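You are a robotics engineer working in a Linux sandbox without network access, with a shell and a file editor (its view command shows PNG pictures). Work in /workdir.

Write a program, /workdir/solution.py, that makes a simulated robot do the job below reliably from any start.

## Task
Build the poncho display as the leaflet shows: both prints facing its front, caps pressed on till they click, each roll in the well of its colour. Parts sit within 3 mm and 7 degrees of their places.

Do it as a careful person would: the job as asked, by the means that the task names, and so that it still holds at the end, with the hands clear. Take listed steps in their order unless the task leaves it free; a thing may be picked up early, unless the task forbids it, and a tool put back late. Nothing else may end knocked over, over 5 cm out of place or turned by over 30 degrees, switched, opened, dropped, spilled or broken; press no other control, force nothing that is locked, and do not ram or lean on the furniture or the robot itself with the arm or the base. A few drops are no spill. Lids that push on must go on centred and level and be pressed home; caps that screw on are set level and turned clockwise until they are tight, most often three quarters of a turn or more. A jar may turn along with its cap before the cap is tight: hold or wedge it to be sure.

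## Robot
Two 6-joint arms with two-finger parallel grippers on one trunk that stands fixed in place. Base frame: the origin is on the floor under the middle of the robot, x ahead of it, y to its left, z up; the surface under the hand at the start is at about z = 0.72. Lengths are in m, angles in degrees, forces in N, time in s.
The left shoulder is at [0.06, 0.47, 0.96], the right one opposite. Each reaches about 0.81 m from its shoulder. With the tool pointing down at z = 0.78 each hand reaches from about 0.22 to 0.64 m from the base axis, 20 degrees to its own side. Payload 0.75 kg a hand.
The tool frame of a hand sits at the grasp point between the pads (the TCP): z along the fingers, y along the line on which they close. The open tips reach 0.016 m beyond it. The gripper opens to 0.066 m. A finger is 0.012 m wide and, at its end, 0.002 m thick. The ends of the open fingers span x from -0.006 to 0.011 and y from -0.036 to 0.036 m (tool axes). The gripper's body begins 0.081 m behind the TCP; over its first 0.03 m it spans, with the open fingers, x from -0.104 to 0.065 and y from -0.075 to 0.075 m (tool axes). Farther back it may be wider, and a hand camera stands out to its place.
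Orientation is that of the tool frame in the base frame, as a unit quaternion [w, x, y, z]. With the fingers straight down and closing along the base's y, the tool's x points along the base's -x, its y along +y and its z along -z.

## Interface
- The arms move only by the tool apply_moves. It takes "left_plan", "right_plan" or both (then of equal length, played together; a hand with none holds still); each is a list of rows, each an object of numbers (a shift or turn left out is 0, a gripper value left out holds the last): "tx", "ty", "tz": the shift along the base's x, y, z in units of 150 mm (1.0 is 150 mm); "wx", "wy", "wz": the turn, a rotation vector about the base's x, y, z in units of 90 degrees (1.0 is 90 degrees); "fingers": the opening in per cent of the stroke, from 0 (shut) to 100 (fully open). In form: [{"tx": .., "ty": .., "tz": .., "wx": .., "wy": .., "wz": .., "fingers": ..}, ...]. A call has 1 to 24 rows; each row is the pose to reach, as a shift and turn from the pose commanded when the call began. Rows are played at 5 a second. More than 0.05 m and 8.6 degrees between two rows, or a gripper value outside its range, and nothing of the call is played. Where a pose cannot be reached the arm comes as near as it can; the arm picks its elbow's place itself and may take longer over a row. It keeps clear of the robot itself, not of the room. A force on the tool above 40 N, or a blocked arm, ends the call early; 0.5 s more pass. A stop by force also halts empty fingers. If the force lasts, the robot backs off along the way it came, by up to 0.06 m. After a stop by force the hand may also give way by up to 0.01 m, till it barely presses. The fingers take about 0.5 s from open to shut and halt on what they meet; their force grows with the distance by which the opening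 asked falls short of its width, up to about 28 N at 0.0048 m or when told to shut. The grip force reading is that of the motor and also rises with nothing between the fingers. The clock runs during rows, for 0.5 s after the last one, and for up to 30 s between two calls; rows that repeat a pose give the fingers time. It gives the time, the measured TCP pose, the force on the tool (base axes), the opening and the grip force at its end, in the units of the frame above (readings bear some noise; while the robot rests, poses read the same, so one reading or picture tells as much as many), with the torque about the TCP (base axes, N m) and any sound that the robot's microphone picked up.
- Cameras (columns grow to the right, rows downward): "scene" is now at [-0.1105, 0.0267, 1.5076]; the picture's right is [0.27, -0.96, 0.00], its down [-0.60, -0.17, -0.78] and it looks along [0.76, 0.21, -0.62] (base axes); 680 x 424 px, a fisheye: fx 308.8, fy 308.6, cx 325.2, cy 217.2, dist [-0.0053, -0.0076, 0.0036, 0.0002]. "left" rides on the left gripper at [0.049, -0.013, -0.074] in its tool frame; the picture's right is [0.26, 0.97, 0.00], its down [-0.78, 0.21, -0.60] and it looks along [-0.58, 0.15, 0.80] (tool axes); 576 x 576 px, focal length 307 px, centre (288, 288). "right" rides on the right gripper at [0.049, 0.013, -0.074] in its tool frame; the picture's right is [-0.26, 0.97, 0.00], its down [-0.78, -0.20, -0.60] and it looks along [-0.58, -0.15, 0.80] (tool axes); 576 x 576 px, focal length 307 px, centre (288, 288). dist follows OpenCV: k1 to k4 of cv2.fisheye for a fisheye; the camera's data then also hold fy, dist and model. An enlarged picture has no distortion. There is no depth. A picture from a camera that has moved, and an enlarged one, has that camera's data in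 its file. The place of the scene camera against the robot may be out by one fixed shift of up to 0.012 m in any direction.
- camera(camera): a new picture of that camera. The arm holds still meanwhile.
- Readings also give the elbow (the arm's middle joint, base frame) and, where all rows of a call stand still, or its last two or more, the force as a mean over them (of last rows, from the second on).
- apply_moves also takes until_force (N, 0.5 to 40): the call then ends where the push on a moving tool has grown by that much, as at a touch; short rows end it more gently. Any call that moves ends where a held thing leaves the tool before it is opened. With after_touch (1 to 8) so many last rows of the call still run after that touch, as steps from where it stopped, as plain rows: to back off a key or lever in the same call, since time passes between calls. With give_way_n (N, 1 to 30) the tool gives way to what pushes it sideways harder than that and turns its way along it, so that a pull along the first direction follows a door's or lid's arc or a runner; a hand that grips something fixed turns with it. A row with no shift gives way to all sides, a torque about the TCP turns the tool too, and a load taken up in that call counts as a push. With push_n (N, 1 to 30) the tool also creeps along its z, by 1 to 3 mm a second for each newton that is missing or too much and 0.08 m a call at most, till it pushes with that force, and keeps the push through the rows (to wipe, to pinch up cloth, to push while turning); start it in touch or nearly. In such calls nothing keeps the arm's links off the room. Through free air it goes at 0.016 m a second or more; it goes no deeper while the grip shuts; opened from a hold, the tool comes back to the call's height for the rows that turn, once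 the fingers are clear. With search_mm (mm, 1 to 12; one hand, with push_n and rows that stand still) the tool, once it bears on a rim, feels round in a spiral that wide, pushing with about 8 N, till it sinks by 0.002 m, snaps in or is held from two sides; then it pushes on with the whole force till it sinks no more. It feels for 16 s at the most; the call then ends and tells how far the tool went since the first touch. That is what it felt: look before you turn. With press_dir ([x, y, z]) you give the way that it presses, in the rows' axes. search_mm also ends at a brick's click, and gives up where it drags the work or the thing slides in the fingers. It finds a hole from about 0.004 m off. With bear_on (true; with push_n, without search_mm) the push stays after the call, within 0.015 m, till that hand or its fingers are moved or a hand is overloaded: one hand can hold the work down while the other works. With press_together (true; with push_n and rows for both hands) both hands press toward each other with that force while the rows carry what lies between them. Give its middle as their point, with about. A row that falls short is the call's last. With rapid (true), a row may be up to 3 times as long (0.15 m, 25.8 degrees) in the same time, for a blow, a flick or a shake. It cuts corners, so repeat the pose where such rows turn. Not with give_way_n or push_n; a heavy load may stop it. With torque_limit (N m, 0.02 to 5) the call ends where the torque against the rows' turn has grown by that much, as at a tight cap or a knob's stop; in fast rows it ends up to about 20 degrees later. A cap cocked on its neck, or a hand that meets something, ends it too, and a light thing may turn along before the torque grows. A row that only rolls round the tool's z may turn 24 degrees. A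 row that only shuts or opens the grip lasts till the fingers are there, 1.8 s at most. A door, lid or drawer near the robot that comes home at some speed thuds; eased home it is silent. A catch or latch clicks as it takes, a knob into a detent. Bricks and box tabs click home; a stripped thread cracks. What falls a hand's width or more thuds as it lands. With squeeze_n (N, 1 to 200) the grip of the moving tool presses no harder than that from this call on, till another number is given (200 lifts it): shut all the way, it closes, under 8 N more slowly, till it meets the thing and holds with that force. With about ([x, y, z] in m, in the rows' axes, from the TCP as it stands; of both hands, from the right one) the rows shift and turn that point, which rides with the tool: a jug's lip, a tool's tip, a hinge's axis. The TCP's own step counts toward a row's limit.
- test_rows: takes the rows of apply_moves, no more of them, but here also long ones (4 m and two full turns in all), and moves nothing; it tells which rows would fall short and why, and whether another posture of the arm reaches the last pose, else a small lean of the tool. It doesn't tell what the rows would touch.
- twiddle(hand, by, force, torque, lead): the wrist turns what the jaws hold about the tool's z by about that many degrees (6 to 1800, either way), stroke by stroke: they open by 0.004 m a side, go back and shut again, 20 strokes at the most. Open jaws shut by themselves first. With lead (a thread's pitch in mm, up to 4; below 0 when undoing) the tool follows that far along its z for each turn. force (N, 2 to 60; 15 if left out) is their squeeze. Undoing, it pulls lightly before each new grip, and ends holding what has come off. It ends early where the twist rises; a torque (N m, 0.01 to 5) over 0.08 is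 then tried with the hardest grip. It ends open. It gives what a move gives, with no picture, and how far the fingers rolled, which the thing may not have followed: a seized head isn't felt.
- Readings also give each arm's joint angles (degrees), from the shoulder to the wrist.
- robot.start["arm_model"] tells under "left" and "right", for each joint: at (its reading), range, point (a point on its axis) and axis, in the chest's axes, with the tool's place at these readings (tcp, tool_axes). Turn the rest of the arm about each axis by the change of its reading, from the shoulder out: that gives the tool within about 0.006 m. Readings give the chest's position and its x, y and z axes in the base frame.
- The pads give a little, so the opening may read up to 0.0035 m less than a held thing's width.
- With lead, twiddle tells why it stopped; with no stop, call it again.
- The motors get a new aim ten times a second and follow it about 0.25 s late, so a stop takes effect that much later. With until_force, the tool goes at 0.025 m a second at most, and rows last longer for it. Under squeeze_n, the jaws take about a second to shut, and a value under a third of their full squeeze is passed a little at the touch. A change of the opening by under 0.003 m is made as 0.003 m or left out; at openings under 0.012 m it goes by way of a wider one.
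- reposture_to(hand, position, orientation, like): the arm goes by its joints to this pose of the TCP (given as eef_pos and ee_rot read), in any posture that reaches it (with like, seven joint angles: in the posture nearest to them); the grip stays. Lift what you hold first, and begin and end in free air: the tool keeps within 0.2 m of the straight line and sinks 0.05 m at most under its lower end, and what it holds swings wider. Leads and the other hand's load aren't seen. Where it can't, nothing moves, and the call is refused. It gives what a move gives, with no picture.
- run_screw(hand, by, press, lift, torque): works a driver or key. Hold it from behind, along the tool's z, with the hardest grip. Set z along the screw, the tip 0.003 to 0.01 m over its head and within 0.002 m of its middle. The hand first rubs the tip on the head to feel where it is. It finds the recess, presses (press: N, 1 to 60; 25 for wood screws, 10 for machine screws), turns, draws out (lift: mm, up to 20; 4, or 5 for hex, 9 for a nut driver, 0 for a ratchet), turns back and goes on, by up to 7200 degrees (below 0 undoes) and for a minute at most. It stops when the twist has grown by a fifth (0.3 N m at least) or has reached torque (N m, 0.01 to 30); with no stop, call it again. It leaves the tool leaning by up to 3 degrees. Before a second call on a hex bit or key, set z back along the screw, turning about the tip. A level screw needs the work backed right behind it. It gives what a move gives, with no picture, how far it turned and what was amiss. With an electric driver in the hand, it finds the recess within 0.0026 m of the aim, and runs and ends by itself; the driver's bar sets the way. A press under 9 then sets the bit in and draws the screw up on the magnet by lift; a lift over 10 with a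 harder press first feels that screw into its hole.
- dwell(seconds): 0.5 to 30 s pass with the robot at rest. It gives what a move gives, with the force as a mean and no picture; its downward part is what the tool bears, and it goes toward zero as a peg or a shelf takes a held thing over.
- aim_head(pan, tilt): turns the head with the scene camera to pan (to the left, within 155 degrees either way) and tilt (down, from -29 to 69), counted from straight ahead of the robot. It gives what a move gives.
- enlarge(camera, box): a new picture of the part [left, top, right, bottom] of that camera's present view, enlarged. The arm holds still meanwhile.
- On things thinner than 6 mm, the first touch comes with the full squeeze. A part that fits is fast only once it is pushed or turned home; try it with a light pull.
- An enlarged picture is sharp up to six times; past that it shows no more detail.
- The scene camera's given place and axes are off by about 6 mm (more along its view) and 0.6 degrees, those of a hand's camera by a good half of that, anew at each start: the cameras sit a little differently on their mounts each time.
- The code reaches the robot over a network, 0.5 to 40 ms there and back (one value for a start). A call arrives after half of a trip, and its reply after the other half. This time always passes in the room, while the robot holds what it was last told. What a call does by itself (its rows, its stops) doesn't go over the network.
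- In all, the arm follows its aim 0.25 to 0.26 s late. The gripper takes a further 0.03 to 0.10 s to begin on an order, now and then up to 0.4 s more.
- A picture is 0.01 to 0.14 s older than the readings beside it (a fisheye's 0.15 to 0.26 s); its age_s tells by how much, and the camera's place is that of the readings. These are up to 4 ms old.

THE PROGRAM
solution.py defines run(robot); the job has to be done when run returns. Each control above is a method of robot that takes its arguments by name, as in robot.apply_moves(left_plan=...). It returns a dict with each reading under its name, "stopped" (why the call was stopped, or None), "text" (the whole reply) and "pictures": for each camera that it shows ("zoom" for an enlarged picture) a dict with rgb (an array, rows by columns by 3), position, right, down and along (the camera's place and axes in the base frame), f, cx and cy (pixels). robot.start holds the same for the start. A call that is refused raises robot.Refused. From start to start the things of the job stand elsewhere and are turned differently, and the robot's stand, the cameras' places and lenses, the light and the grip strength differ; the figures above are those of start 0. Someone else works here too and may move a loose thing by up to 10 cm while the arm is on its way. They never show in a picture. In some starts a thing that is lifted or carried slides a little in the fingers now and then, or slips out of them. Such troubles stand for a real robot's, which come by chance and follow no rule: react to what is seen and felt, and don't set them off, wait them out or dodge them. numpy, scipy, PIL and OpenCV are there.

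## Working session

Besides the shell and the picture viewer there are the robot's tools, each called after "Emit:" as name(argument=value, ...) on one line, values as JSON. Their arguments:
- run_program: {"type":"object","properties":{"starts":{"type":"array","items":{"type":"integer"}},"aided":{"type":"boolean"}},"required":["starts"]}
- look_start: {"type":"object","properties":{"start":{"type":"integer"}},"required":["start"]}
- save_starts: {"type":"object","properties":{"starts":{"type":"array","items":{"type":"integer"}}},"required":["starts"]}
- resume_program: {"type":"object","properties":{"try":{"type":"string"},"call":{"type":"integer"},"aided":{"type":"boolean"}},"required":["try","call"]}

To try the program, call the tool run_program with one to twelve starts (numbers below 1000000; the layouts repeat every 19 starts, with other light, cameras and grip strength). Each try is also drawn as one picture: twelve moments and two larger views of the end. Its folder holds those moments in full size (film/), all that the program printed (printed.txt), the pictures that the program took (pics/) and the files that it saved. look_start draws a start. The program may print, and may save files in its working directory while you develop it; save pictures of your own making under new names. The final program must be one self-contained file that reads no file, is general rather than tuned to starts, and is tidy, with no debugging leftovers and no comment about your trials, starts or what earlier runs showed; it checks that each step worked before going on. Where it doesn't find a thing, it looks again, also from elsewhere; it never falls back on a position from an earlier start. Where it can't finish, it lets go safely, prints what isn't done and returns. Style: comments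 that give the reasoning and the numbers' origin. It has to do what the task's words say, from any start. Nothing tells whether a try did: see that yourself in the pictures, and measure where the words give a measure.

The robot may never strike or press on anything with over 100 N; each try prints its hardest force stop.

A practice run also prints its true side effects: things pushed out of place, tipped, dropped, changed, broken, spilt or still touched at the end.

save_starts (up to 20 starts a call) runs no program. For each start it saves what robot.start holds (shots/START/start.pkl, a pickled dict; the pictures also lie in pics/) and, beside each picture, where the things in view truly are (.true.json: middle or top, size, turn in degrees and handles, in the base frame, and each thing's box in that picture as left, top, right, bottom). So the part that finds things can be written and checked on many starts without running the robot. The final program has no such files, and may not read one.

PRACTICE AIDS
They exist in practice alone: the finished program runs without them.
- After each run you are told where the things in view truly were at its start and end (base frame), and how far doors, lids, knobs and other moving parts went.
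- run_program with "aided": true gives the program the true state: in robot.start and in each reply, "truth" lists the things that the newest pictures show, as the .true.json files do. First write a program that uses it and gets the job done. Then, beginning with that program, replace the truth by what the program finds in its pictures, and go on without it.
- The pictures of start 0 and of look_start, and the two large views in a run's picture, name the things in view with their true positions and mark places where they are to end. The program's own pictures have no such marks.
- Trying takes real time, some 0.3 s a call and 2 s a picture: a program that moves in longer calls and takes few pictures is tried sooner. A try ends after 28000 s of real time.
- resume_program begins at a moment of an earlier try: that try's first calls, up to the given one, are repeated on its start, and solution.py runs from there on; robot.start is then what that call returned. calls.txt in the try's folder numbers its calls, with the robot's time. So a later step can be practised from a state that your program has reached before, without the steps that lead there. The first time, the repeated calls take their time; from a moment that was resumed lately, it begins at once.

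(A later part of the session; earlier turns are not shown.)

```bash
cd /workdir; cat src/f_scene.py
```

```text
# --------------------------------------------------------------------------------- looking

# In the base's axes. A part that stands on the board may be anywhere on it, but is level and
# at its height; one that has fallen may lie on the table, or with an end on something.
STANDING = spread((50, 50, 0.3), (0.3, 0.3, 20))
FALLEN = spread((50, 50, 8), (8, 8, 20))
# How far from the truth a search leaves a part; it tells nothing about height and tilt.
ROUGHLY = spread((3, 3, 1000), (90, 90, 4))
TABLE = lattice((0.24, 0.70), both(0.52), (TABLE_TOP, 0.82))
AS_IT_IS = np.eye(4)


def in_axes_of(frame, doubt):
    """A covariance given in the base's axes, in a frame's own."""
    turned = adjoint(pose(frame[:3, :3].T, np.zeros(3)))
    return turned @ doubt @ turned.T


def ways_to_stand(shape):
    """The poses in which a shape stands on the board over the base's origin, finely enough to find it."""
    angles = {BOARD: np.arange(70, 111, 1.5), PLINTH: np.arange(0, 360, 3), SIGN: np.arange(0, 180, 2),
              STRIP: np.arange(0, 180, 3), POST: np.arange(0, 360, 15)}.get(shape, np.zeros(1))
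    return shift(z=BOARD_TOP + PLINTH_HIGH * (shape is PLINTH)) @ turn_z(angles)


def on_floor(shape, turns):
    """The poses with those turns in which a shape touches the level of the origin, centred over it."""
    corners = carry(turns, np.vstack([solid.corners for solid in shape.solids]))
    return shift(*-corners[..., :2].mean(1).T, -corners[..., 2].min(1)) @ turns


def ways_to_lie(shape):
    """Likewise for a shape that has fallen over; a cap lies on its wall or on its cone."""
    angles, tips = {POST: (np.arange(0, 180, 4), [turn_y(90)]), ROLL: (np.arange(0, 180, 6), [turn_y(90)]),
                    CAP: (np.arange(0, 360, 15), turn_y([90, 123]))}.get(shape, (np.arange(0, 180, 2), [turn_x(90)]))
    return shift(z=BOARD_TOP) @ on_floor(shape, (turn_z(angles)[:, None] @ tips).reshape(-1, 4, 4))


def settled(frame, rests):
    """A pose brought to the height and tilt of the way to rest that is most like it."""
    rest = rests[np.argmax(rests[:, 2, :3] @ frame[2, :3])]
    return shift(*frame[:2, 3]) @ turn_z(yaw_of(frame @ inverse(rest))) @ shift(*-rest[:2, 3]) @ rest


def tells(found, part):
    """Whether a view shows enough of a part to say if it is there."""
    return found.count >= min(0.15 * len(part.shape.creases) + 12, 40)


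class Scene:
    """The robot and the parts as far as they are known, and the ways to look at them."""

    def __init__(self, robot):
        self.robot, self.belief, self.arms = robot, Belief(), []
        self.arms += [Arm(robot, self.belief, hand, self.arms) for hand in SIDE]
        self.board, self.plinth, self.sign, self.strip = (Part(self.belief, *spec) for spec in (
            ('board', BOARD, 'grey'), ('plinth', PLINTH, 'teal'), ('sign', SIGN, 'cream'), ('strip', STRIP, 'ochre')))
        self.posts = [Part(self.belief, 'post', POST, 'wood') for _ in range(2)]
        self.caps = [Part(self.belief, 'cap', CAP, 'ochre') for _ in range(2)]
        self.rolls = [Part(self.belief, colour + ' roll', ROLL, colour) for colour in ROLL_COLOURS]
        self.parts = [self.plinth, self.sign, *self.rolls, self.strip, *self.posts, *self.caps]
        self.stands, self.lens, self.eye = [], None, None

    def aim_head(self, pan):
        """The head stays where this puts it, so that its camera's error is one fixed pose."""
        self.robot.aim_head(pan=pan, tilt=50)
        self.lens = self.robot.camera(camera='scene')['pictures']['scene']
        # 6 mm and 0.6 degrees at each start, and a fixed shift of up to 12 mm.
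        self.eye = Frame(self.belief, camera_pose(self.lens), spread(8, 0.6))

    def view(self, points, arm=None):
        """A picture from the head, or from a hand, enlarged to take in these points."""
        eye, lens = (arm.eye, arm.lens) if arm else (self.eye, self.lens)
        seen = carry(inverse(eye.world()), points)
        if arm:
            pixels = seen[:, :2] / np.maximum(seen[:, 2:], 0.005)
        else:
            radius = np.hypot(seen[:, 0], seen[:, 1])
            angle = np.arctan2(radius, seen[:, 2])
            pixels = seen[:, :2] * (angle * np.polyval(np.r_[lens['dist'][::-1], 1], angle ** 2) / radius)[:, None]
        size = np.array(lens['rgb'].shape[1::-1])
        pixels = np.clip(pixels * lens['f'] + (lens['cx'], lens['cy']), 0, size)
        # Enlarging shows more only up to six times.
        side = np.clip(np.ptp(pixels, axis=0).max() * 1.1 + 8, size[0] / (3.5 if arm else 6), size[1])
        corner = np.clip((pixels.min(0) + pixels.max(0) - side) / 2, 0, size - side).astype(int)
        reply = self.robot.enlarge(camera=arm.hand if arm else 'scene',
                                   box=[*corner.tolist(), *(corner + int(side)).tolist()])
        return View(reply['pictures']['zoom'], eye)

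    def overview(self, points, arm=None):
        """A view with its colours set against the board, or against where a board can be."""
        view = self.view(points, arm)
        frame = self.board.world() if self.board.known else shift(0.44, 0, BOARD_TOP) @ turn_z(90)
        points = carry(frame, lattice(np.linspace(-0.38, 0.38, 77), np.linspace(-0.14, 0.14, 29), [0]))
        view.balance(view.pixels(carry(inverse(view.eye.world()), points)))
        return view

    def deck(self):
        """The board's pose for planning: it lies level, even where its estimate does not."""
        board = self.board.world()
        return shift(*board[:2, 3], BOARD_TOP) @ turn_z(yaw_of(board))

    def fixtures(self):
        return [solid.at(self.deck()) for solid in self.stands]

    def over(self, part, beyond):
        """A test for points that lie over the board or the plinth, or not far beyond."""
        frame, sizes = inverse(part.world()), part.shape.solids[0].corners.max(0)[:2]
        return lambda points: (np.abs(carry(frame, points)[:, :2]) < sizes + beyond).all(1)

    def covers(self, view, part):
        """All that may hide a part in a view, in the camera's frame, each with a safe margin."""
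        covers = [(solid, 0.5 * MM) for other in self.parts if other.known and other is not part
                  for solid in other.solids()]
        # A stand that is not known yet may hide the foot of the part in it.
        own = [solid.at(part.world()) for solid in part.shape.stand if not self.stands]
        covers += [(solid, 1 * MM) for solid in self.fixtures() + own] + [(TRUNK[0], 5 * MM)]
        for arm in self.arms:
            # To a hand's own camera the margin of its fingers must not hide what lies between them.
            solids = arm.solids(wider=0.009)[:2] if view.eye is arm.eye else arm.solids()
            covers += [(solid, 2.5 * MM) for solid in solids]
        camera = inverse(view.eye.world())
        return [(solid.at(camera), margin) for solid, margin in covers]

    def unhidden(self, view, part, points):
        """The pixels of those points of a part that a view shows."""
        points = carry(inverse(view.eye.world()) @ part.world(), points)
        shown = view.shows(points)
        for solid, margin in self.covers(view, part):
            shown &= ~solid.hides(np.zeros(3), points, margin)
        return view.pixels(points[shown])

    def in_sight(self, view, part):
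        """How many edge samples of a part a view should show."""
        relative = inverse(view.eye.world()) @ part.world()
        return len(visible_edges(view, part.shape, relative, self.covers(view, part)))

    def fit(self, view, part, doubt=None):
        if doubt is None:
            doubt = self.belief.doubt(part, view.eye) + spread(0.2, 0.1)
        return match(view, part.shape, inverse(view.eye.world()) @ part.world(), doubt, self.covers(view, part))

    def observe(self, view, part):
        """Learns from a view that shows a part. Gives the evidence for it, or against it below 0."""
        found = self.fit(view, part)
        if not tells(found, part):
            return 0.0
        if found.share > part.shape.sure:
            self.belief.fuse(part, view.eye, found)
        return found.count * (found.share - part.shape.sure)

    def confirm(self, views, part, guesses, hasty=True):
        """Tries guesses, each a change of a part's pose with its doubt, and keeps the best.

        If hasty, the first that the views clearly bear out will do. Gives the evidence for the best."""
        # The view that shows more of the part goes first, as it is less easily misled.
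        counts = {view: self.in_sight(view, part) for view in views}
        views, before, tried = sorted(views, key=counts.get, reverse=True), self.belief.saved(), []
        for change, doubt in guesses:
            part.move(change)
            part.unsettle(doubt)
            evidence = [self.observe(view, part) for view in views]
            clear = any(each > 0.3 * (1 - part.shape.sure) * counts[view] for view, each in zip(views, evidence))
            if hasty and min(evidence) >= 0 and (clear or not any(evidence) and not tried):
                return sum(evidence)
            # A later guess has to be clearly better than the first.
            tried.append((sum(evidence) - 6 * bool(tried), sum(evidence), self.belief.saved()))
            self.belief.restore(before)
        _, evidence, after = max(tried, key=lambda entry: entry[0])
        if evidence > 0:
            self.belief.restore(after)
        return evidence or tried[0][1]

    def pick_twin(self, views, part):
        """Settles which way a post's groove faces, and which end of a lying part is its foot."""
        twins = part.twins()
        if len(twins) > 1:
            self.confirm(views, part, [(twin, spread(1, 0.7)) for twin in twins], hasty=False)

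    def free_of_others(self, view, part):
        """The pixels that no other known part accounts for."""
        mask, camera = np.ones(view.rgb.shape[:2], np.uint8), inverse(view.eye.world())
        for other in self.parts:
            if other.known and other not in (part, self.plinth) and other.parent is not part:
                points = carry(camera, other.corners())
                if (points[:, 2] > 0.02).all():
                    cv2.fillConvexPoly(mask, cv2.convexHull(view.pixels(points).round().astype(np.int32)), 0)
        return mask

    def colour_share(self, view, part, points, colour):
        values = view.read(view.likeness(colour), self.unhidden(view, part, points))
        return values.mean() if len(values) else 0.0

    def turn_to_print(self, view, part):
        """By how many degrees a plate's pose has to be turned to have its print toward -y, or None."""
        long, high = np.ptp(part.shape.solids[0].corners, axis=0)[[0, 2]]
        face = np.sign((inverse(part.world()) @ view.eye.world())[1, 3])
        points = lattice(np.linspace(-0.42, 0.42, 80) * long, [0.0025 * face], np.linspace(0.48, 0.85, 16) * high)
        values = view.read(view.smooth, self.unhidden(view, part, points)) / view.grey
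        if len(values) < 200:
            return None
        # Letters are dark on a lighter ground; the strip's ground is ochre. Both backs are plain and pale.
        dark, light = np.percentile(values.sum(1), (5, 70))
        printed = dark < 0.7 * light or np.median(values.min(1) / values.max(1)) < 0.5
        return 180 * (printed == (face > 0))

    def well_colours(self):
        """The rolls in the order of the coloured rings around the wells."""
        view = self.overview(self.plinth.corners())
        rings = [circle(x, y, 0, 0.0224)[:, :3] for x, y, _ in WELLS]
        shares = np.array([[self.colour_share(view, self.plinth, ring, roll.colour) for roll in self.rolls]
                           for ring in rings])
        wells, order = linear_sum_assignment(-shares)
        if np.sort(shares[wells, order])[1] < 0.15:
            raise Trouble('the colours of the wells cannot be told')
        return [self.rolls[k] for k in order]

    def try_pose(self, view, part, frame, doubt):
        """How well a part fits a view near a pose that a search gave."""
        part.put(frame, in_axes_of(frame, doubt))
        doubts = self.belief.doubt(part, view.eye), in_axes_of(frame, ROUGHLY)
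        return self.fit(view, part, np.linalg.inv(sum(np.linalg.inv(each + spread(0.01, 0.01)) for each in doubts)))

    def find(self, part, wide, rests, doubt, allowed, arm=None):
        """Searches a wide view for a part, and checks each candidate in a close one."""
        shape, middle = part.shape, part.shape.coloured.mean(0, keepdims=True)
        likeness = wide.likeness(part.colour) * self.free_of_others(wide, part)
        for rough in distinct(candidates(wide, shape, likeness, rests, allowed), middle, 0.02, 3):
            corners = carry(rough, np.vstack([solid.corners for solid in shape.solids]))
            view = self.view((corners[:, None] + lattice(*[both(0.012)] * 3)).reshape(-1, 3), arm)
            view.grey = wide.grey
            frames = candidates(view, shape, view.likeness(part.colour) * self.free_of_others(view, part), rests,
                                lambda points: np.linalg.norm(points - carry(rough, middle), axis=1) < 0.03)
            # Only the fine fit tells which way a post's groove or the plinth's slot faces.
            frames = distinct(frames, shape.coloured, 0.004, 4 if shape in (POST, PLINTH, BOARD, CAP) else 2)
            tried = [self.try_pose(view, part, frame, doubt) for frame in frames]
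            found = max(tried, key=lambda each: each.share * each.count ** 0.2, default=None)
            if found and tells(found, part) and found.share > shape.sure + 0.1:
                part.put(view.eye.world() @ found.relative, doubt)
                turned = self.turn_to_print(view, part) if shape in PLATES else 0
                if turned is not None and self.colour_share(view, part, shape.coloured, part.colour) > 0.4:
                    found = self.try_pose(view, part, settled(part.world(), rests) @ turn_z(turned), doubt)
                    if found.share > shape.sure:
                        self.belief.fuse(part, view.eye, found)
                        self.pick_twin([view], part)
                        return True
        part.known = False
        return False

    def find_anyhow(self, part, wide, arm=None):
        """Searches a view for a part that stands or lies on the board, the table or the plinth."""
        standing, on_plinth = ways_to_stand(part.shape), shift(z=PLINTH_HIGH - 0.008)
        if self.find(part, wide, standing, STANDING, self.over(self.board, 0.01), arm):
            return True
        lying = ways_to_lie(part.shape)
        ways = [(lying, self.over(self.board, 0.2)), (on_plinth @ lying, self.over(self.plinth, 0.03)),
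                (on_plinth @ standing, self.over(self.plinth, 0)), (standing, self.over(self.board, 0.2))]
        return part.shape not in (BOARD, PLINTH) and any(
            self.find(part, wide, rests, FALLEN, allowed, arm) for rests, allowed in ways)
```

```bash
cd /workdir; cat src/g_plan.py
```

```text
# -------------------------------------------------------------------------------- planning

BACK = 0.05     # from this far back along the fingers a part is looked at and approached
FAR = 0.03      # gaps beyond this do not matter
AJAR = 0.012    # the jaws open by this much to let go of a part in its place
# All that the gripper's body passes through as it approaches; the fingers taper, and need no more room.
SWEPT = [Solid.around(np.vstack([solid.corners, solid.corners - (0, 0, BACK)])) for solid in HOUSING]


def depths(planes, points):
    """For each of a stack of convex bodies, how far outside it the nearest of some points lies."""
    heights = planes.transpose(1, 0, 2).astype(np.float32) @ np.c_[points, np.ones(len(points))].T.astype(np.float32)
    return heights.max(0).min(1)


def gaps(frames, pieces, obstacles):
    """The least gap between solids that ride on each of some frames and (solid, bonus) obstacles.

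    Two convex bodies are nearest at an edge of the one or at a corner of the other. Near edges
    the gap comes out a little too small."""
    result, back = np.full(len(frames), FAR), inverse(frames)
    boxes = np.array([(solid.corners.min(0) - FAR, solid.corners.max(0) + FAR) for solid, _ in obstacles])
    for piece in pieces if len(boxes) else []:
        corners = carry(frames, piece.corners)
        meets = ((corners.min(1) < boxes[:, 1:]) & (corners.max(1) > boxes[:, :1])).all(-1)
        for (solid, bonus), near in itertools.compress(zip(obstacles, meets), meets.any(1)):
            near = np.flatnonzero(near & (result > -0.004))
            for some in np.array_split(near, len(near) // 300 + 1):
                gap = np.minimum(depths(solid.planes @ frames[some], piece.wire),
                                 depths(piece.planes @ back[some], solid.corners))
                result[some] = np.minimum(result[some], gap + bonus)
    return result


def arm_gaps(hand, joints, opening, obstacles, load=(), housing=HOUSING):
    frames = links(hand, joints)
    return np.min([gaps(frames[3], [FORE_SOLID], obstacles), gaps(frames[5], [*housing, *load], obstacles)]
                  + [gaps(frames[5] @ side @ shift(y=opening / 2), [FINGER], obstacles)
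                     for side in (np.eye(4), MIRROR)], 0)


def beyond(value, limit, scale):
    return np.maximum((value - limit) / scale, 0) ** 2


def strain(joints, span):
    """How ill a posture serves: stretched, near a joint's stop, or with a straight wrist."""
    slack = np.minimum(joints - LOWEST, HIGHEST - joints)
    bend, slack = joints[..., 4], np.minimum(np.delete(slack, 4, -1).min(-1), HIGHEST[4] - joints[..., 4])
    cost = (beyond(span, 0.54, 0.03) + beyond(-bend, -35 * DEG, 12 * DEG)
            + beyond(-slack, -22 * DEG, 12 * DEG) + beyond(-slack, -7 * DEG, 1 * DEG))
    return np.where((span < 0.594) & (bend > 14 * DEG) & (slack > 3 * DEG), cost, np.inf)


def tightness(gap):
    """The hand is true to about 3 mm, so a smaller gap is only taken where there is no other way."""
    return np.where(gap > 0, beyond(-gap, -0.014, 0.005) + beyond(-gap, -0.004, 0.0007), np.inf)


def post_grips():
    # Low grips give the foot less lever against the fingers. On a post that lies flat the
    # fingertips stay clear of the board only if they stop 11 mm short.
    return [(shift(z=height) @ attitude(heading, lean, rolled) @ shift(z=-short),
             8 * (height - 0.05) + 0.2 * rolled + 200 * short)
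            for height in (0.05, 0.07, 0.09, 0.11, 0.13, 0.145) for heading in (0, 90, 180, 270)
            for lean, short in ((25, 0), (37, 0), (49, 0), (60, 0), (72, 0), (49, 0.0145), (60, 0.0125), (74, 0.011))
            for rolled in (False, True)]


def roll_grips():
    # The highest grip is partly on the rounded top. Short ones reach behind the sign, or take a lying roll.
    return [(shift(z=height) @ attitude(0, lean, rolled) @ shift(z=-short), cost + 0.2 * rolled + 200 * short)
            for height, cost in ((0.062, 0), (0.075, 0.15), (0.087, 1)) for rolled in (False, True)
            for lean, short in [(each, 0) for each in (0, 15, 28, 40, 52, 64, 76)]
            + [(22, 0.006), (35, 0.006), (52, 0.005), (70, 0.004)]]


def cap_grips():
    # The last 16 mm of the pads lie on the cap's short wall, the fingertips 2.5 mm over its foot.
    return [(shift(z=0.0025 + 0.008 * np.cos(lean * DEG) + 0.0085 * np.sin(lean * DEG))
             @ attitude(0, lean, rolled) @ shift(-0.0025, 0, 0.008 - TIP), (lean / 25) ** 2 + 0.2 * rolled)
            for lean in (0, 10, 20, 30, 40, 50) for rolled in (False, True)]


def plate_grips(height, places):
    # Off its middle a plate's weight twists it in the fingers.
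    return [(shift(x, 0, height) @ attitude(heading, lean), (x / 0.06) ** 2 + (lean / 70) ** 2)
            for x in places for heading in (0, 180) for lean in np.arange(-66, 67, 11)]


def usable(shape, grips):
    """The grips (tool poses in the part's frame) that keep the gripper's body off the part."""
    tools, costs = (np.array(column) for column in zip(*grips))
    clear = gaps(tools, HOUSING, [(solid, 0) for solid in shape.solids]) > 0.008
    return tools[clear], costs[clear]


GRIPS = {shape: usable(shape, grips) for shape, grips in (
    (POST, post_grips()), (ROLL, roll_grips()), (CAP, cap_grips()),
    (SIGN, plate_grips(0.120, np.linspace(-0.09, 0.09, 9))), (STRIP, plate_grips(0.033, np.linspace(-0.08, 0.08, 7))))}
# Here both shoulders are 0.6 m away, which leaves a hand free to lean any way it has to.
HANDY = np.array([0.43, 0.0])
ALL_ROUND = turn_z(np.arange(0, 360, 15))


def remoteness(place):
    """The cost of a place of the plinth, on the scale of strain()."""
    return np.sum(((place[:2, 3] - HANDY) / (0.05, 0.07)) ** 2)


@dataclass
class Berth:
    """Where a part is taken from or left: poses of which any will do, each with a cost."""
    seats: np.ndarray
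    clear: float                    # the height of the part's origin at which it is free
    costs: np.ndarray = 0.0
    kind: str = 'home'              # or 'rest', where it waits for a grip, or 'shift', to slide the grip

    def __post_init__(self):
        self.costs = self.costs + np.zeros(len(self.seats))

    def lifted(self):
        return shift(z=np.maximum(self.clear - self.seats[:, 2, 3], 0)) @ self.seats


@dataclass
class Leg:
    """One carry: which arm takes a part by which grip, and where to."""
    cost: float
    arm: Arm = None
    grip: np.ndarray = None
    berth: Berth = None
    last_arm: Arm = None            # the one that brings it to its goal in the end
    next_grip: np.ndarray = None


class Planner:
    def __init__(self, scene):
        self.scene = scene

    def things(self, but=None):
        """All that stands up from the table, as (solid, bonus) pairs; a bonus is added to the gap."""
        scene, board = self.scene, self.scene.deck()
        middle = shift(*board[:3, 3]) @ turn_z(wrapped(yaw_of(board) - 90, 180))
        # The leaflet leans backward on the table behind the board.
        leaflet = Solid.around([(x, y, z) for x, z in ((0.215, 0), (0.26, 0.27), (0.5, 0.27), (0.5, 0))
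                                for y in both(0.3)]).at(middle)
        return [(solid, 0.003 * (part is scene.plinth)) for part in scene.parts if part.known and part is not but
                for solid in part.solids()] + [(solid, 0) for solid in TRUNK + scene.fixtures() + [leaflet]]

    def obstacles(self, arm=None, but=None):
        """Also the floors, and what is in one arm's way of the other."""
        floors = [block(both(1), both(1), (0.5, TABLE_TOP)), BOARD.solids[0].at(self.scene.deck())]
        # Heights are known so well that a floor may be passed closely: its gap counts 9 mm more,
        # but never more than fourfold, which keeps a real gap.
        result = [(floor, 0.009) for floor in floors] + [(Solid(f.corners, 4 * f.planes), 0) for f in floors]
        others = [solid for other in self.scene.arms if arm and other is not arm for solid in other.solids()]
        return result + self.things(but) + [(solid, 0) for solid in others]

    def costs(self, arm, part, berth, grips):
        """For each seat and grip, the cost of standing there, backing off and lifting the part."""
        seated = berth.seats[:, None] @ grips
        stages = np.stack([seated, seated @ shift(z=-BACK), berth.lifted()[:, None] @ grips])
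        joints, span = joints_for(arm.hand, stages)
        cost = strain(joints, span).max(0)
        cost[(np.abs(joints[1:] - joints[0]) > 50 * DEG).any((0, -1))] = np.inf
        obstacles, gap = self.obstacles(but=part), np.full(cost.shape, FAR)
        opening = part.shape.width + AJAR if berth.kind == 'home' else part.shape.opening
        for stage, housing in ((joints[0], SWEPT), (joints[2], HOUSING)):
            open_ = np.isfinite(cost) & (gap > 0)
            if open_.any():
                gap[open_] = np.minimum(gap[open_], arm_gaps(arm.hand, stage[open_], opening, obstacles, (), housing))
        return cost + tightness(gap) + berth.costs[:, None]

    def spots(self, part, turns):
        """Free places on the board for a part that has one of these turns, the handiest for both arms first."""
        board, seats = self.scene.deck(), on_floor(part.shape, turns)
        places = carry(board, lattice(np.arange(-0.39, 0.391, 0.015), np.arange(-0.15, 0.151, 0.015), [0]))
        places = shift(*places[np.argsort(np.hypot(places[:, 0] - 0.06, np.abs(places[:, 1]) + 0.47))].T)
        things, solids, taken, found = self.things(but=part), part.shape.solids, [], []
        for place in places[gaps(places @ seats[0], solids, things) > 0.018]:
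            if len(found) < 5 and all(apart(place, other)[0] > 0.05 for other in taken):
                free = (place @ seats)[gaps(place @ seats, solids, things) > 0.017]
                taken.append(place)
                found.append(Berth(free, free[0, 2, 3] + 0.025, kind='rest'))
        return found

    def rests(self, part):
        """Where a part can wait for another grip. A well keeps a post from falling over."""
        if part.shape is POST:
            top = self.scene.plinth.world()
            return [Berth(top @ shift(*well) @ ALL_ROUND, top[2, 3] + 0.015, kind='rest') for well in WELLS[1:5]]
        return self.spots(part, ALL_ROUND)

    def shifts(self, part):
        """Where a plate can stand on its edge, loose between the jaws, while the hand moves along it."""
        board = self.scene.deck()
        places = shift(*carry(board, lattice(np.arange(-0.36, 0.361, 0.06), np.arange(-0.15, 0.151, 0.05), [0])).T)
        seats = (places[:, None] @ turn_z(np.arange(0, 360, 30))).reshape(-1, 4, 4)
        feet = carry(inverse(board) @ seats, part.shape.solids[0].corners)
        seats = seats[(np.abs(feet[..., :2]) < (0.41, 0.16)).all((1, 2))]
        seats = seats[gaps(seats, part.shape.solids, self.things(but=part)) > 0.015]
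        return Berth(seats[::len(seats) // 60 + 1], BOARD_TOP + 0.03, kind='shift')

    def origin(self, part, least=0.03):
        """The berth that a part lies in now; it is lifted until it is clear of all around it."""
        frame, lifts = part.world(), np.arange(least, 0.2, 0.005)
        clear = gaps(shift(z=lifts) @ frame, part.shape.solids, self.obstacles(but=part)) > 0.011
        return Berth(frame @ (ALL_ROUND if part.shape.outline else np.eye(4)[None]),
                     frame[2, 3] + lifts[clear.argmax()], kind='rest')

    def plinth_places(self):
        """Places, square with the board, to which the plinth can be slid; the handiest first."""
        scene, now, board = self.scene, self.scene.plinth.world(), self.scene.deck()
        upright = shift(z=now[2, 3] - BOARD_TOP) @ turn_z(180 * round((yaw_of(now) - yaw_of(board)) / 180))
        offsets = lattice(np.arange(-0.15, 0.151, 0.005), np.arange(-0.095, 0.096, 0.005), [0])
        places, given = board @ shift(*offsets.T) @ upright, []
        loose = [solid for part in scene.parts[1:] if part.known and part.parent is None for solid in part.solids()]
        obstacles = [(solid, 0) for solid in loose + scene.fixtures()]
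        margin = min(gaps(now[None], PLINTH.solids, obstacles)[0], 0.006) - 0.002
        for place in sorted(places[gaps(places, PLINTH.solids, obstacles) > 0.013], key=remoteness):
            if (all(apart(place, other)[0] > 0.012 for other in given)
                    and gaps(between(now, place, np.linspace(0, 1, 12)), PLINTH.solids, obstacles).min() > margin):
                given.append(place)
                yield place

    def hook(self, arm, well, goal, shared):
        """The cost and the turn of the tool with which shut fingers best follow a well to the goal."""
        plinth, leans = self.scene.plinth, np.array(list(itertools.product(range(0, 360, 15), (10, 22, 34, 44), (0, 1))))
        # The pads' middle crosses the rim in the well's middle, with the tips 13 mm below it.
        hooks = attitude(*leans.T) @ shift(-0.0025, 0, 0.013 / np.cos(leans[:, 1] * DEG) - TIP)
        # Where both hands pull, each keeps to its own half of the plinth.
        other_half = [block((0, -3 * well[0, 3]), both(0.3), (0, 0.4))] * shared
        worst, frames = np.zeros(len(hooks)), between(plinth.world(), goal, np.linspace(0, 1, 5))
        with self.scene.belief.supposing():
            for plinth.local in frames:
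                obstacles = self.obstacles(but=plinth) + [(solid.at(plinth.local), 0.006) for solid in other_half]
                tools = shift(*(plinth.local @ well)[:3, 3]) @ hooks
                joints, span = joints_for(arm.hand, np.stack([tools, tools @ shift(z=-BACK)]))
                cost = strain(joints, span).max(0)
                open_ = np.isfinite(cost + worst)
                if open_.any():
                    cost[open_] += tightness(arm_gaps(arm.hand, joints[0, open_], 0, obstacles, (), SWEPT))
                worst = np.maximum(worst, cost)
        costs = worst + (leans[:, 1] / 30) ** 2 + 0.2 * leans[:, 2]
        return costs.min(), hooks[costs.argmin()]

    def hooks(self, goal):
        """How far toward a goal the plinth can be drawn in one go, and the well and hook of each hand."""
        (left, right), now = self.scene.arms, self.scene.plinth.world()
        wells = sorted((shift(x, y) for x, y, _ in WELLS), key=lambda well: -(now @ well)[1, 3])

        def best(choices, end, shared):
            hooks = [(*self.hook(arm, wells[k], end, shared), arm, wells[k]) for arm, k in choices]
            cost, hook, arm, well = hooks[np.argmin([each[0] + rank for rank, each in enumerate(hooks)])]
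            return {arm: (well, hook)} if cost < 12 else {}

        for end in (goal, between(now, goal, 0.5)):
            hooks = best([(left, 0), (left, 1)], end, True) | best([(right, 5), (right, 4)], end, True)
            if len(hooks) == 2:
                return end, hooks
        # One hand alone cannot steer it, so it only brings it 5 cm toward the other's reach.
        end = between(now, goal, min(1, 0.05 / apart(now, goal)[0]))
        hooks = best([(right, 2), (left, 3), (right, 3), (left, 2)], end, False)
        if not hooks:
            raise Trouble('no hand reaches the plinth')
        return end, hooks

    def leg(self, part, goal, holder=None):
        """The first carry of the best way to bring a part to its goal."""
        scene, (grips, liking) = self.scene, GRIPS[part.shape]
        origin, takes, leaves, best = self.origin(part), [], [], Leg(np.inf)
        for arm in scene.arms:
            if holder is None:
                table = self.costs(arm, part, origin, grips) + liking
                takes.append((arm, grips, table.min(0), inverse(part.world()) @ origin.seats[table.argmin(0)] @ grips))
            elif holder is arm:
                takes.append((arm, inverse(part.local)[None], np.zeros(1), inverse(part.local)[None]))
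            cost = self.costs(arm, part, goal, grips).min(0) + liking
            leaves.append((arm, grips[np.isfinite(cost)], cost[np.isfinite(cost)]))
        takes = [(arm, *[column[np.isfinite(columns[1])] for column in columns])
                 for arm, *columns in takes if np.isfinite(columns[1]).any()]
        for arm, firsts, cost, actual in takes:
            cost = cost + self.costs(arm, part, goal, firsts).min(0)
            if cost.min() < best.cost:
                best = Leg(cost.min(), arm, actual[cost.argmin()], goal, arm)
        # A second grip takes time and is a risk of its own: it has to save this much strain.
        extra = 4.0
        if best.cost < extra + min(cost.min(initial=np.inf) for _, _, cost in leaves):
            return best
        for berth in [self.shifts(part)] if part.shape in (SIGN, STRIP) else self.rests(part):
            onward = [(other, seconds, self.costs(other, part, berth, seconds) + cost)
                      for other, seconds, cost in leaves if len(seconds) and len(berth.seats)]
            for arm, firsts, cost, actual in takes if onward else []:
                there = self.costs(arm, part, berth, firsts) + cost
                for other, seconds, table in onward:
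                    if berth.kind == 'shift':
                        total = there[:, :, None] + table[:, None] + self.slide_costs(arm, other, berth, firsts, seconds)
                        seat, first, second = np.unravel_index(total.argmin(), total.shape)
                        total = total[seat, first, second]
                    else:
                        total = there.min(1) + (table.min() if part.shape.outline else table.min(1))
                        seat = total.argmin()
                        total, first, second = total[seat], there[seat].argmin(), table[seat].argmin()
                    if total + extra < best.cost:
                        seats = berth.seats if part.shape.outline else berth.seats[[seat]]
                        best = Leg(total + extra, arm, actual[first], Berth(seats, berth.clear, kind=berth.kind),
                                   other, seconds[second])
        return best

    @staticmethod
    def slide_costs(arm, other, berth, firsts, seconds):
        """A grip slides along a plate only if it stays the same hand's and the wrist need not flip."""
        before, after = (joints_for(arm.hand, berth.seats[:, None] @ grips)[0] for grips in (firsts, seconds))
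        same_side = (arm is other) & (firsts[:, None, 1, 1] * seconds[:, 1, 1] > 0)
        travel = np.abs(before[:, :, None] - after[:, None]).max(-1)
        return np.where(same_side & (travel < 120 * DEG), travel, np.inf)

    def route(self, arm, goal, opening, part=None):
        """A joint path to a goal, by way of raised and drawn-in poses where things are in the way."""
        hand, ends = arm.hand, np.array([arm.joints.true(), goal])
        load = [solid.at(part.local) for solid in part.shape.solids] if part else []
        obstacles, nodes = self.obstacles(arm, part), [*ends, PARKED]
        for tool in tool_at(hand, ends):
            inward = unit((shoulder(hand) - tool[:3, 3]) * (1, 1, 0))
            moves = [rise * np.array([0, 0, 1]) + pull * inward for rise in (0.04, 0.1, 0.17, 0.25) for pull in (0, 0.07, 0.16)]
            joints, span = joints_for(hand, shift(*np.transpose(moves)) @ tool)
            nodes += list(joints[np.isfinite(strain(joints, span))])
        for end in ends:
            nodes += [np.r_[end[0], np.radians([lift, 105]), wrist]
                      for lift in (-30, -10) for wrist in (end[3:], ends.mean(0)[3:], (0, 95 * DEG, end[5]))]
        nodes = np.array(nodes)
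        room = arm_gaps(hand, nodes, opening, obstacles, load)
        # The arm strays up to a centimetre from its path; its ends may lie closer than that.
        for margin in (0.022, 0.014, 0.008):
            keep = (room >= margin) | (np.arange(len(nodes)) < 2)
            points, checked = nodes[keep], set()
            lengths = np.abs((points[:, None] - points) * (2, 2, 1.5, 1, 1, 0.8)).max(-1) + 0.15
            while True:
                distances, previous = dijkstra(lengths, indices=1, return_predecessors=True)
                if np.isinf(distances[0]):
                    break
                chain = [0]
                while chain[-1] != 1:
                    chain.append(previous[chain[-1]])
                unchecked = [pair for pair in itertools.pairwise(chain) if pair not in checked]
                if not unchecked:
                    return points[chain[1:]]
                a, b = unchecked[0]
                samples = resampled(hand, points[[a, b]], lambda total: np.linspace(0, total, int(3 * total) + 3))
                tools = tool_at(hand, samples)[:, :3, 3]
                need = np.min([np.full(len(samples), margin)] + [
                    gap - 0.002 + 0.15 * np.linalg.norm(tools - tool[:3, 3], axis=1)
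                    for gap, tool in zip(room[:2], tool_at(hand, ends))], 0)
                if (arm_gaps(hand, samples, opening, obstacles, load) >= need).all():
                    checked.add((a, b))
                else:
                    lengths[a, b] = lengths[b, a] = 0
        raise Trouble(f'the {hand} arm has no free way')
```

```bash
cd /workdir; cat src/h_handling.py
```

```text
# -------------------------------------------------------------------------------- handling

# In the tool's frame: the jaws centre and align a part, but not along their pads, where it may
# also creep or slide later on.
GRIPPED = spread((2.5, 0.8, 2.5), (1.2, 3, 1.2))
CREPT = 0.1 * GRIPPED
SLID = spread((7, 0.4, 7), (0.5, 8, 0.5))
# In the base's axes: since it was last seen a part may have been nudged over the board, or have
# wobbled in its hole. A floor fixes the height of a part that has just been let go, and a hole
# all but that, as the part may have stopped short of its seat.
NUDGED = spread((2, 2, 0), (0, 0, 1.5))
WOBBLED = spread(0.2, 0.5)
SET_DOWN = spread((1.5, 1.5, 0.4), (0.7, 0.7, 2.5))
IN_HOLE = spread((0.7, 0.7, 3), 1.2)
NEARBY = lattice(both(0.02), both(0.02), both(0.012))


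def is_between(arm, part):
    """Whether the jaws' opening fits a part; the pads give by up to 3.5 mm."""
    return -0.0035 < arm.width - part.shape.width < 0.003


def seen_from(local, doubt):
    """A covariance given in the tool's frame, in that of a held part."""
    into = adjoint(inverse(local))
    return into @ doubt @ into.T


class Handler:
    """Finds the parts, learns the arms' errors, and takes, carries and leaves parts."""

    def __init__(self, robot):
        self.scene = Scene(robot)
        self.planner = Planner(self.scene)

    def held_by(self, arm):
        return next((part for part in self.scene.parts if part.parent is arm.tool), None)

    def holder(self, part):
        return next((arm for arm in self.scene.arms if part.parent is arm.tool), None)

    def travel(self, arm, joints, opening=None, alone=True):
        """Takes an arm through free air, as a rule with the other one out of the way.

        The jaws close as it sets off, or open once it is there: either end may be a tight place."""
        for other in self.scene.arms:
            if other is not arm and alone:
                self.park(other)
        closing = opening is not None and opening < arm.width + 0.002
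        path = self.planner.route(arm, joints, opening if closing else arm.width, self.held_by(arm))
        arm.follow(path, opening=opening if closing else None)
        if opening is not None and not closing:
            arm.grip(opening)

    def park(self, arm):
        if np.abs(arm.joints.true() - PARKED).max() > 8 * DEG:
            self.travel(arm, PARKED, alone=False)

    # Keeping track of the parts

    def survey(self):
        """Finds the board, and the parts in their stands."""
        scene = self.scene
        for arm in scene.arms:
            arm.reset(PARKED)
        for pan in (0, 10, -10):
            scene.aim_head(pan)
            if scene.find(scene.board, scene.overview(TABLE), ways_to_stand(BOARD), STANDING,
                          lambda points: np.hypot(points[:, 0] - 0.45, points[:, 1]) < 0.25):
                break
        else:
            raise Trouble('the board is not in view')
        for _ in range(2):
            missing = [part for part in scene.parts if not part.known]
            wide = missing and scene.overview(scene.board.corners())
            for part in missing:
                scene.find(part, wide, ways_to_stand(part.shape), STANDING, scene.over(scene.board, 0.01))
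        board = inverse(scene.deck())
        scene.stands = [solid.at(board @ part.world()) for part in scene.parts if part.known
                        for solid in part.shape.stand]

    def views_of(self, arm, places):
        """Close views of some places, from a hand and from the head."""
        points = (places[:, None] + NEARBY).reshape(-1, 3)
        return [self.scene.view(points, arm), self.scene.view(points)]

    def sight(self, part, views=None, doubt=NUDGED):
        """Measures a part that stands free; gives the evidence that it is still there."""
        views = views or [self.scene.view((part.corners()[:, None] + NEARBY).reshape(-1, 3))]
        return self.scene.confirm(views, part, [(AS_IT_IS, in_axes_of(part.world(), k * doubt)) for k in (1, 16)])

    def check(self, part, views=None, doubt=NUDGED):
        if self.sight(part, views, doubt) < 0:
            part.lose()
            raise Trouble(f'the {part.name} is not where it should be')

    def audit(self):
        """Looks over all loose things, which someone may have moved, and searches for lost ones."""
        scene = self.scene
        things, wide = [scene.board] + scene.parts, scene.view(TABLE)
        for part in things:
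            if part.known and part.parent is None:
                found = scene.fit(wide, part)
                # So wide a view shows fewer of a part's edges.
                if tells(found, part) and found.share < 0.8 * part.shape.sure and self.sight(part) < 0:
                    part.lose()
        for part in things:
            if not part.known:
                for arm in scene.arms:
                    self.park(arm)
                # It may only have been hidden, or have been pushed a little.
                part.put(part.world(), in_axes_of(part.world(), NUDGED + WOBBLED))
                if self.sight(part) < 12:
                    scene.find_anyhow(part, scene.overview(TABLE))

    def viewpoints(self, arm, aim):
        """Postures, well clear of everything, in which a hand's camera looks down at a point."""
        turns = np.array([attitude(-SIDE[arm.hand] * heading, lean, rolled) for heading in range(-40, 141, 20)
                          for lean in (-15, 5, 25, 45, 65) for rolled in (False, True)])
        eyes = turns @ arm.eye.local
        # The aim lies a little above the picture's middle, where the fingers don't hide it.
        sights = unit(eyes[:, :3, 2] - 0.25 * eyes[:, :3, 1])
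        tools = np.vstack([shift(*(aim - away * sights - eyes[:, :3, 3]).T) @ turns for away in (0.24, 0.31)])
        joints, span = joints_for(arm.hand, tools)
        joints = joints[(strain(joints, span) < 1.5) & (np.tile(sights[:, 2], 2) < -0.55) & (tools[:, 2, 3] > 0.9)]
        # Before it is calibrated, a tool may be 3 cm from where it is believed to be.
        obstacles = [(solid, bonus - 0.02) for solid, bonus in self.planner.obstacles()]
        return joints[arm_gaps(arm.hand, joints, STROKE, obstacles) > 0.009]

    def require(self, part):
        """Where the head has not found a part, the hands look behind whatever may hide it."""
        scene = self.scene
        for ahead, aside, arm in itertools.product((0.08, -0.12), (0.06, 0.28), scene.arms):
            if not part.known:
                aim = (scene.board.world()[0, 3] + ahead, aside * SIDE[arm.hand], BOARD_TOP + 0.03)
                joints = self.viewpoints(arm, aim)
                if len(joints):
                    self.travel(arm, joints[(tool_at(arm.hand, joints) @ arm.eye.local)[:, 2, 3].argmax()])
                    scene.find_anyhow(part, scene.overview(TABLE, arm), arm)
        if not part.known:
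            raise Trouble(f'the {part.name} is nowhere to be seen')

    def calibrate(self, arm):
        """Learns an arm's joint offsets from four views of the plinth, in postures far apart."""
        scene, plinth, seen = self.scene, self.scene.plinth, []
        self.require(plinth)
        joints = self.viewpoints(arm, plinth.world()[:3, 3] + (0, 0.05 * SIDE[arm.hand], 0))
        for _ in range(min(7, len(joints))):
            novelty = np.min([np.linalg.norm(np.minimum(np.abs(joints - other), 1.0), axis=1) for other in seen]
                             or [np.zeros(len(joints))], 0)
            best = np.argmax(novelty - 0.25 * np.abs(joints - arm.joints.true()).max(1))
            self.travel(arm, joints[best])
            # Had the plinth been moved meanwhile, that would pass for an error of the arm.
            view = scene.view(plinth.corners(), arm)
            self.check(plinth, doubt=0.01 * NUDGED)
            if scene.observe(view, plinth) > 0:
                seen.append(joints[best])
            if len(seen) == 4:
                return
            joints = np.delete(joints, best, 0)
        if len(seen) < 3:
            raise Trouble(f'the {arm.hand} camera does not find the plinth')

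    def locate(self, targets, views):
        """Measures the plinth, or parts that sit in it; the head decides where close views fail."""
        plinth = self.scene.plinth
        evidence = [self.sight(target, views, 0.05 * NUDGED if target is plinth else WOBBLED) for target in targets]
        if min(evidence, default=1) <= 0:
            self.check(plinth)

    # Holding a part

    def take(self, arm, part, grip):
        """Looks at a part from close by, grips it and lifts it; False if it lies otherwise than planned."""
        shape, planned = part.shape, part.world() @ grip
        self.travel(arm, arm.joints_for(planned @ shift(z=-BACK)), shape.opening)
        views = self.views_of(arm, part.corners())
        self.check(part, views, NUDGED + WOBBLED)
        self.scene.pick_twin(views, part)
        target, resting = part.world() @ grip, part.world()
        distance, angle = apart(planned, target)
        if distance > 0.008 or angle > 6 * DEG:
            return False
        arm.glide([target @ shift(z=-0.6 * BACK), target])
        self.shut_on(arm, part, resting)
        self.lift(part)
        return True

    def shut_on(self, arm, part, frame):
        """Grips a part, which from then on rides on the tool, centred between the jaws."""
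        arm.grip(0)
        if not is_between(arm, part):
            part.lose()
            raise Trouble(f'the jaws shut to {arm.width / MM:.0f} mm on the {part.name}')
        local = inverse(arm.tool.world()) @ frame
        middle = inverse(local)[:3, 3] * ((1, 0, 1) if part.shape in PLATES else (0, 0, 1))
        local = shift(y=-carry(local, middle[None])[0, 1]) @ local
        part.put(arm.tool.world() @ local, seen_from(local, GRIPPED), arm.tool)

    def move_part(self, part, frames, speed=0.3, free=True):
        self.holder(part).glide(frames @ inverse(part.local), speed, free=free)

    def lift(self, part, least=0.03):
        frame = part.world()
        rise = self.planner.origin(part, least).clear - frame[2, 3]
        self.move_part(part, [shift(z=rise) @ frame], 0.25, free=False)

    def measure(self, part, targets=(), places=()):
        """Measures a held part anew, as it may have slid, and in the same views what it goes into."""
        arm, local = self.holder(part), part.local
        if not is_between(arm, part):
            part.lose()
            raise Trouble(f'the {part.name} has left the fingers')
        views = self.views_of(arm, np.vstack([part.corners(), *places]))
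        guesses = [(AS_IT_IS, seen_from(local, doubt)) for doubt in (CREPT, SLID)]
        if self.scene.confirm(views, part, guesses, hasty=False) < 0:
            # It may have swung about the line between the pads.
            swung = turn_y(np.arange(-160, 181, 20)) @ local
            self.scene.confirm(views, part, [(inverse(local) @ each, seen_from(each, SLID)) for each in swung], False)
        self.locate(targets, views)

    def carry_to(self, part, berth):
        """Carries a part to above the seat of a berth that suits its grip best; gives that seat or None."""
        arm, grip = self.holder(part), inverse(part.local)
        costs = self.planner.costs(arm, part, berth, grip[None])[:, 0]
        if np.isinf(costs.min(initial=np.inf)):
            return None
        self.travel(arm, arm.joints_for(berth.lifted()[costs.argmin()] @ grip))
        return berth.seats[costs.argmin()]

    def lower(self, part, seat):
        """Stands a held part down on the board or in a well."""
        plinth = self.scene.plinth
        self.measure(part, [plinth] if self.scene.over(plinth, 0)(seat[None, :3, 3]) else [], [seat[:3, 3]])
        self.move_part(part, [shift(z=0.008) @ seat, shift(z=-0.002) @ seat], 0.2, free=False)

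    def let_go(self, part, seat, parent=None):
        """Opens the jaws, draws the hand back along the fingers and looks whether the part stays."""
        arm = self.holder(part)
        part.put(seat, in_axes_of(seat, IN_HOLE if parent else SET_DOWN), parent)
        arm.grip(part.shape.width + AJAR if parent else part.shape.opening)
        arm.glide([arm.tool.world() @ shift(z=-BACK)], free=False)
        views = self.views_of(arm, part.corners())
        self.locate([parent] if parent else [], views)
        self.check(part, views, WOBBLED + 0.1 * NUDGED)
        self.scene.pick_twin(views, part)

    def put_down(self, part):
        """Frees a hand. The part is stood upright, or else laid down, from as low as the hand can get."""
        turns = attitude(0, np.arange(-90, 91, 3)) @ pose(part.local[:3, :3], np.zeros(3))
        flat = turns[np.abs(turns[:, 2, 2]).argmin()]
        berths = self.planner.rests(part) + self.planner.spots(part, ALL_ROUND @ flat)
        for height, berth in itertools.product((0, 0.008, 0.02), berths):
            seat = self.carry_to(part, Berth(shift(z=height) @ berth.seats, berth.clear + height, kind='rest'))
            if seat is not None:
                self.lower(part, seat)
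                return self.let_go(part, shift(z=-height) @ seat)
        raise Trouble(f'there is no room to put down the {part.name}')

    def slide_grip(self, part, grip):
        """Moves the jaws along a plate that stands on its edge; ajar, they keep it from falling."""
        arm, frame = self.holder(part), part.world()
        arm.grip(part.shape.width + 0.005)
        arm.glide([frame @ grip], 0.35, free=False)
        self.shut_on(arm, part, frame)
        self.lift(part)

    def bring(self, part, goal):
        """Brings a part to above a goal by as many grips as that takes, and gives the seat to use."""
        self.require(part)
        for _ in range(8):
            leg = self.planner.leg(part, goal, self.holder(part))
            if np.isinf(leg.cost):
                raise Trouble(f'no hand can bring the {part.name} to its place')
            if not self.holder(part):
                if not self.take(leg.arm, part, leg.grip):
                    continue
                self.measure(part)
            seat = self.carry_to(part, leg.berth)
            if seat is None:
                continue
            if leg.berth is goal:
                return seat
            self.lower(part, seat)
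            if leg.berth.kind == 'shift':
                self.slide_grip(part, leg.next_grip)
                self.measure(part)
            else:
                self.let_go(part, seat)
        raise Trouble(f'no grip on the {part.name} serves')

    def back_out(self):
        """After a trouble: lifts what is still held, and draws empty hands out of tight places."""
        for arm in self.scene.arms:
            part = self.held_by(arm)
            if part and not is_between(arm, part):
                part.lose()
            with suppress(Trouble, self.scene.robot.Refused):
                if self.held_by(arm):
                    self.lift(part, least=0)
                elif np.abs(arm.joints.true() - PARKED).max() > 8 * DEG:
                    arm.grip(arm.width + 0.012)
                    arm.glide([arm.tool.world() @ shift(z=-0.7 * BACK)], 0.3, free=False)

    # Moving the plinth

    def slide_plinth(self, goal):
        """Draws the plinth over the board with fingertips in its wells; it is too heavy to lift."""
        plinth, (goal, hooks), tools = self.scene.plinth, self.planner.hooks(goal), {}
        for arm, (well, hook) in hooks.items():
            self.travel(arm, arm.joints_for(shift(*(plinth.world() @ well)[:3, 3]) @ hook @ shift(z=-BACK)), 0,
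                        alone=not tools)
            around = carry(plinth.world() @ well, lattice(both(0.06), both(0.06), [0]))
            self.locate([plinth], self.views_of(arm, around))
            tools[arm] = shift(*(plinth.world() @ well)[:3, 3]) @ hook
            arm.glide([tools[arm]], 0.3)
        # The fingers have play in the wells, so a first pull ends up to a centimetre short.
        for _ in range(2):
            way = max(apart(plinth.world() @ well, goal @ well)[0] for well, _ in hooks.values())
            if way > 0.008:
                tools = self.pull(tools, {arm: well for arm, (well, _) in hooks.items()}, goal, way)
        for arm in hooks:
            out = arm.tool.world() @ shift(z=-0.035)
            arm.glide([out, shift(z=0.03) @ out], 0.3, free=False)
        self.check(plinth)

    def pull(self, tools, wells, goal, way):
        """The hands advance by turns, a centimetre at a time, and pull harder while they lag."""
        plinth, forces = self.scene.plinth, dict.fromkeys(wells, np.zeros(3))
        start, share, lags = plinth.world(), 0.0, dict.fromkeys(wells, 0.0)
        for _ in range(int(way / 0.01) + 8):
            share = min(1.0, share + 0.01 / way * (max(lags.values()) < 0.012))
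            frame = between(start, goal, share)
            plinth.put(frame, in_axes_of(frame, spread((9, 9, 0.3), (0.2, 0.2, 3.5))))
            aims = {arm: shift(*((frame - start) @ well)[:3, 3]) @ tools[arm] for arm, well in wells.items()}
            for arm in wells:
                lags[arm], forces[arm] = arm.haul(aims[arm], forces[arm])
            if share == 1 and max(lags.values()) < 0.003:
                break
        for arm in wells:
            arm.run([arm.joints.true()] * 2)
        self.check(plinth)
        return {arm: shift(*(arm.tool.world() - aims[arm])[:2, 3]) @ aims[arm] for arm in wells}
```

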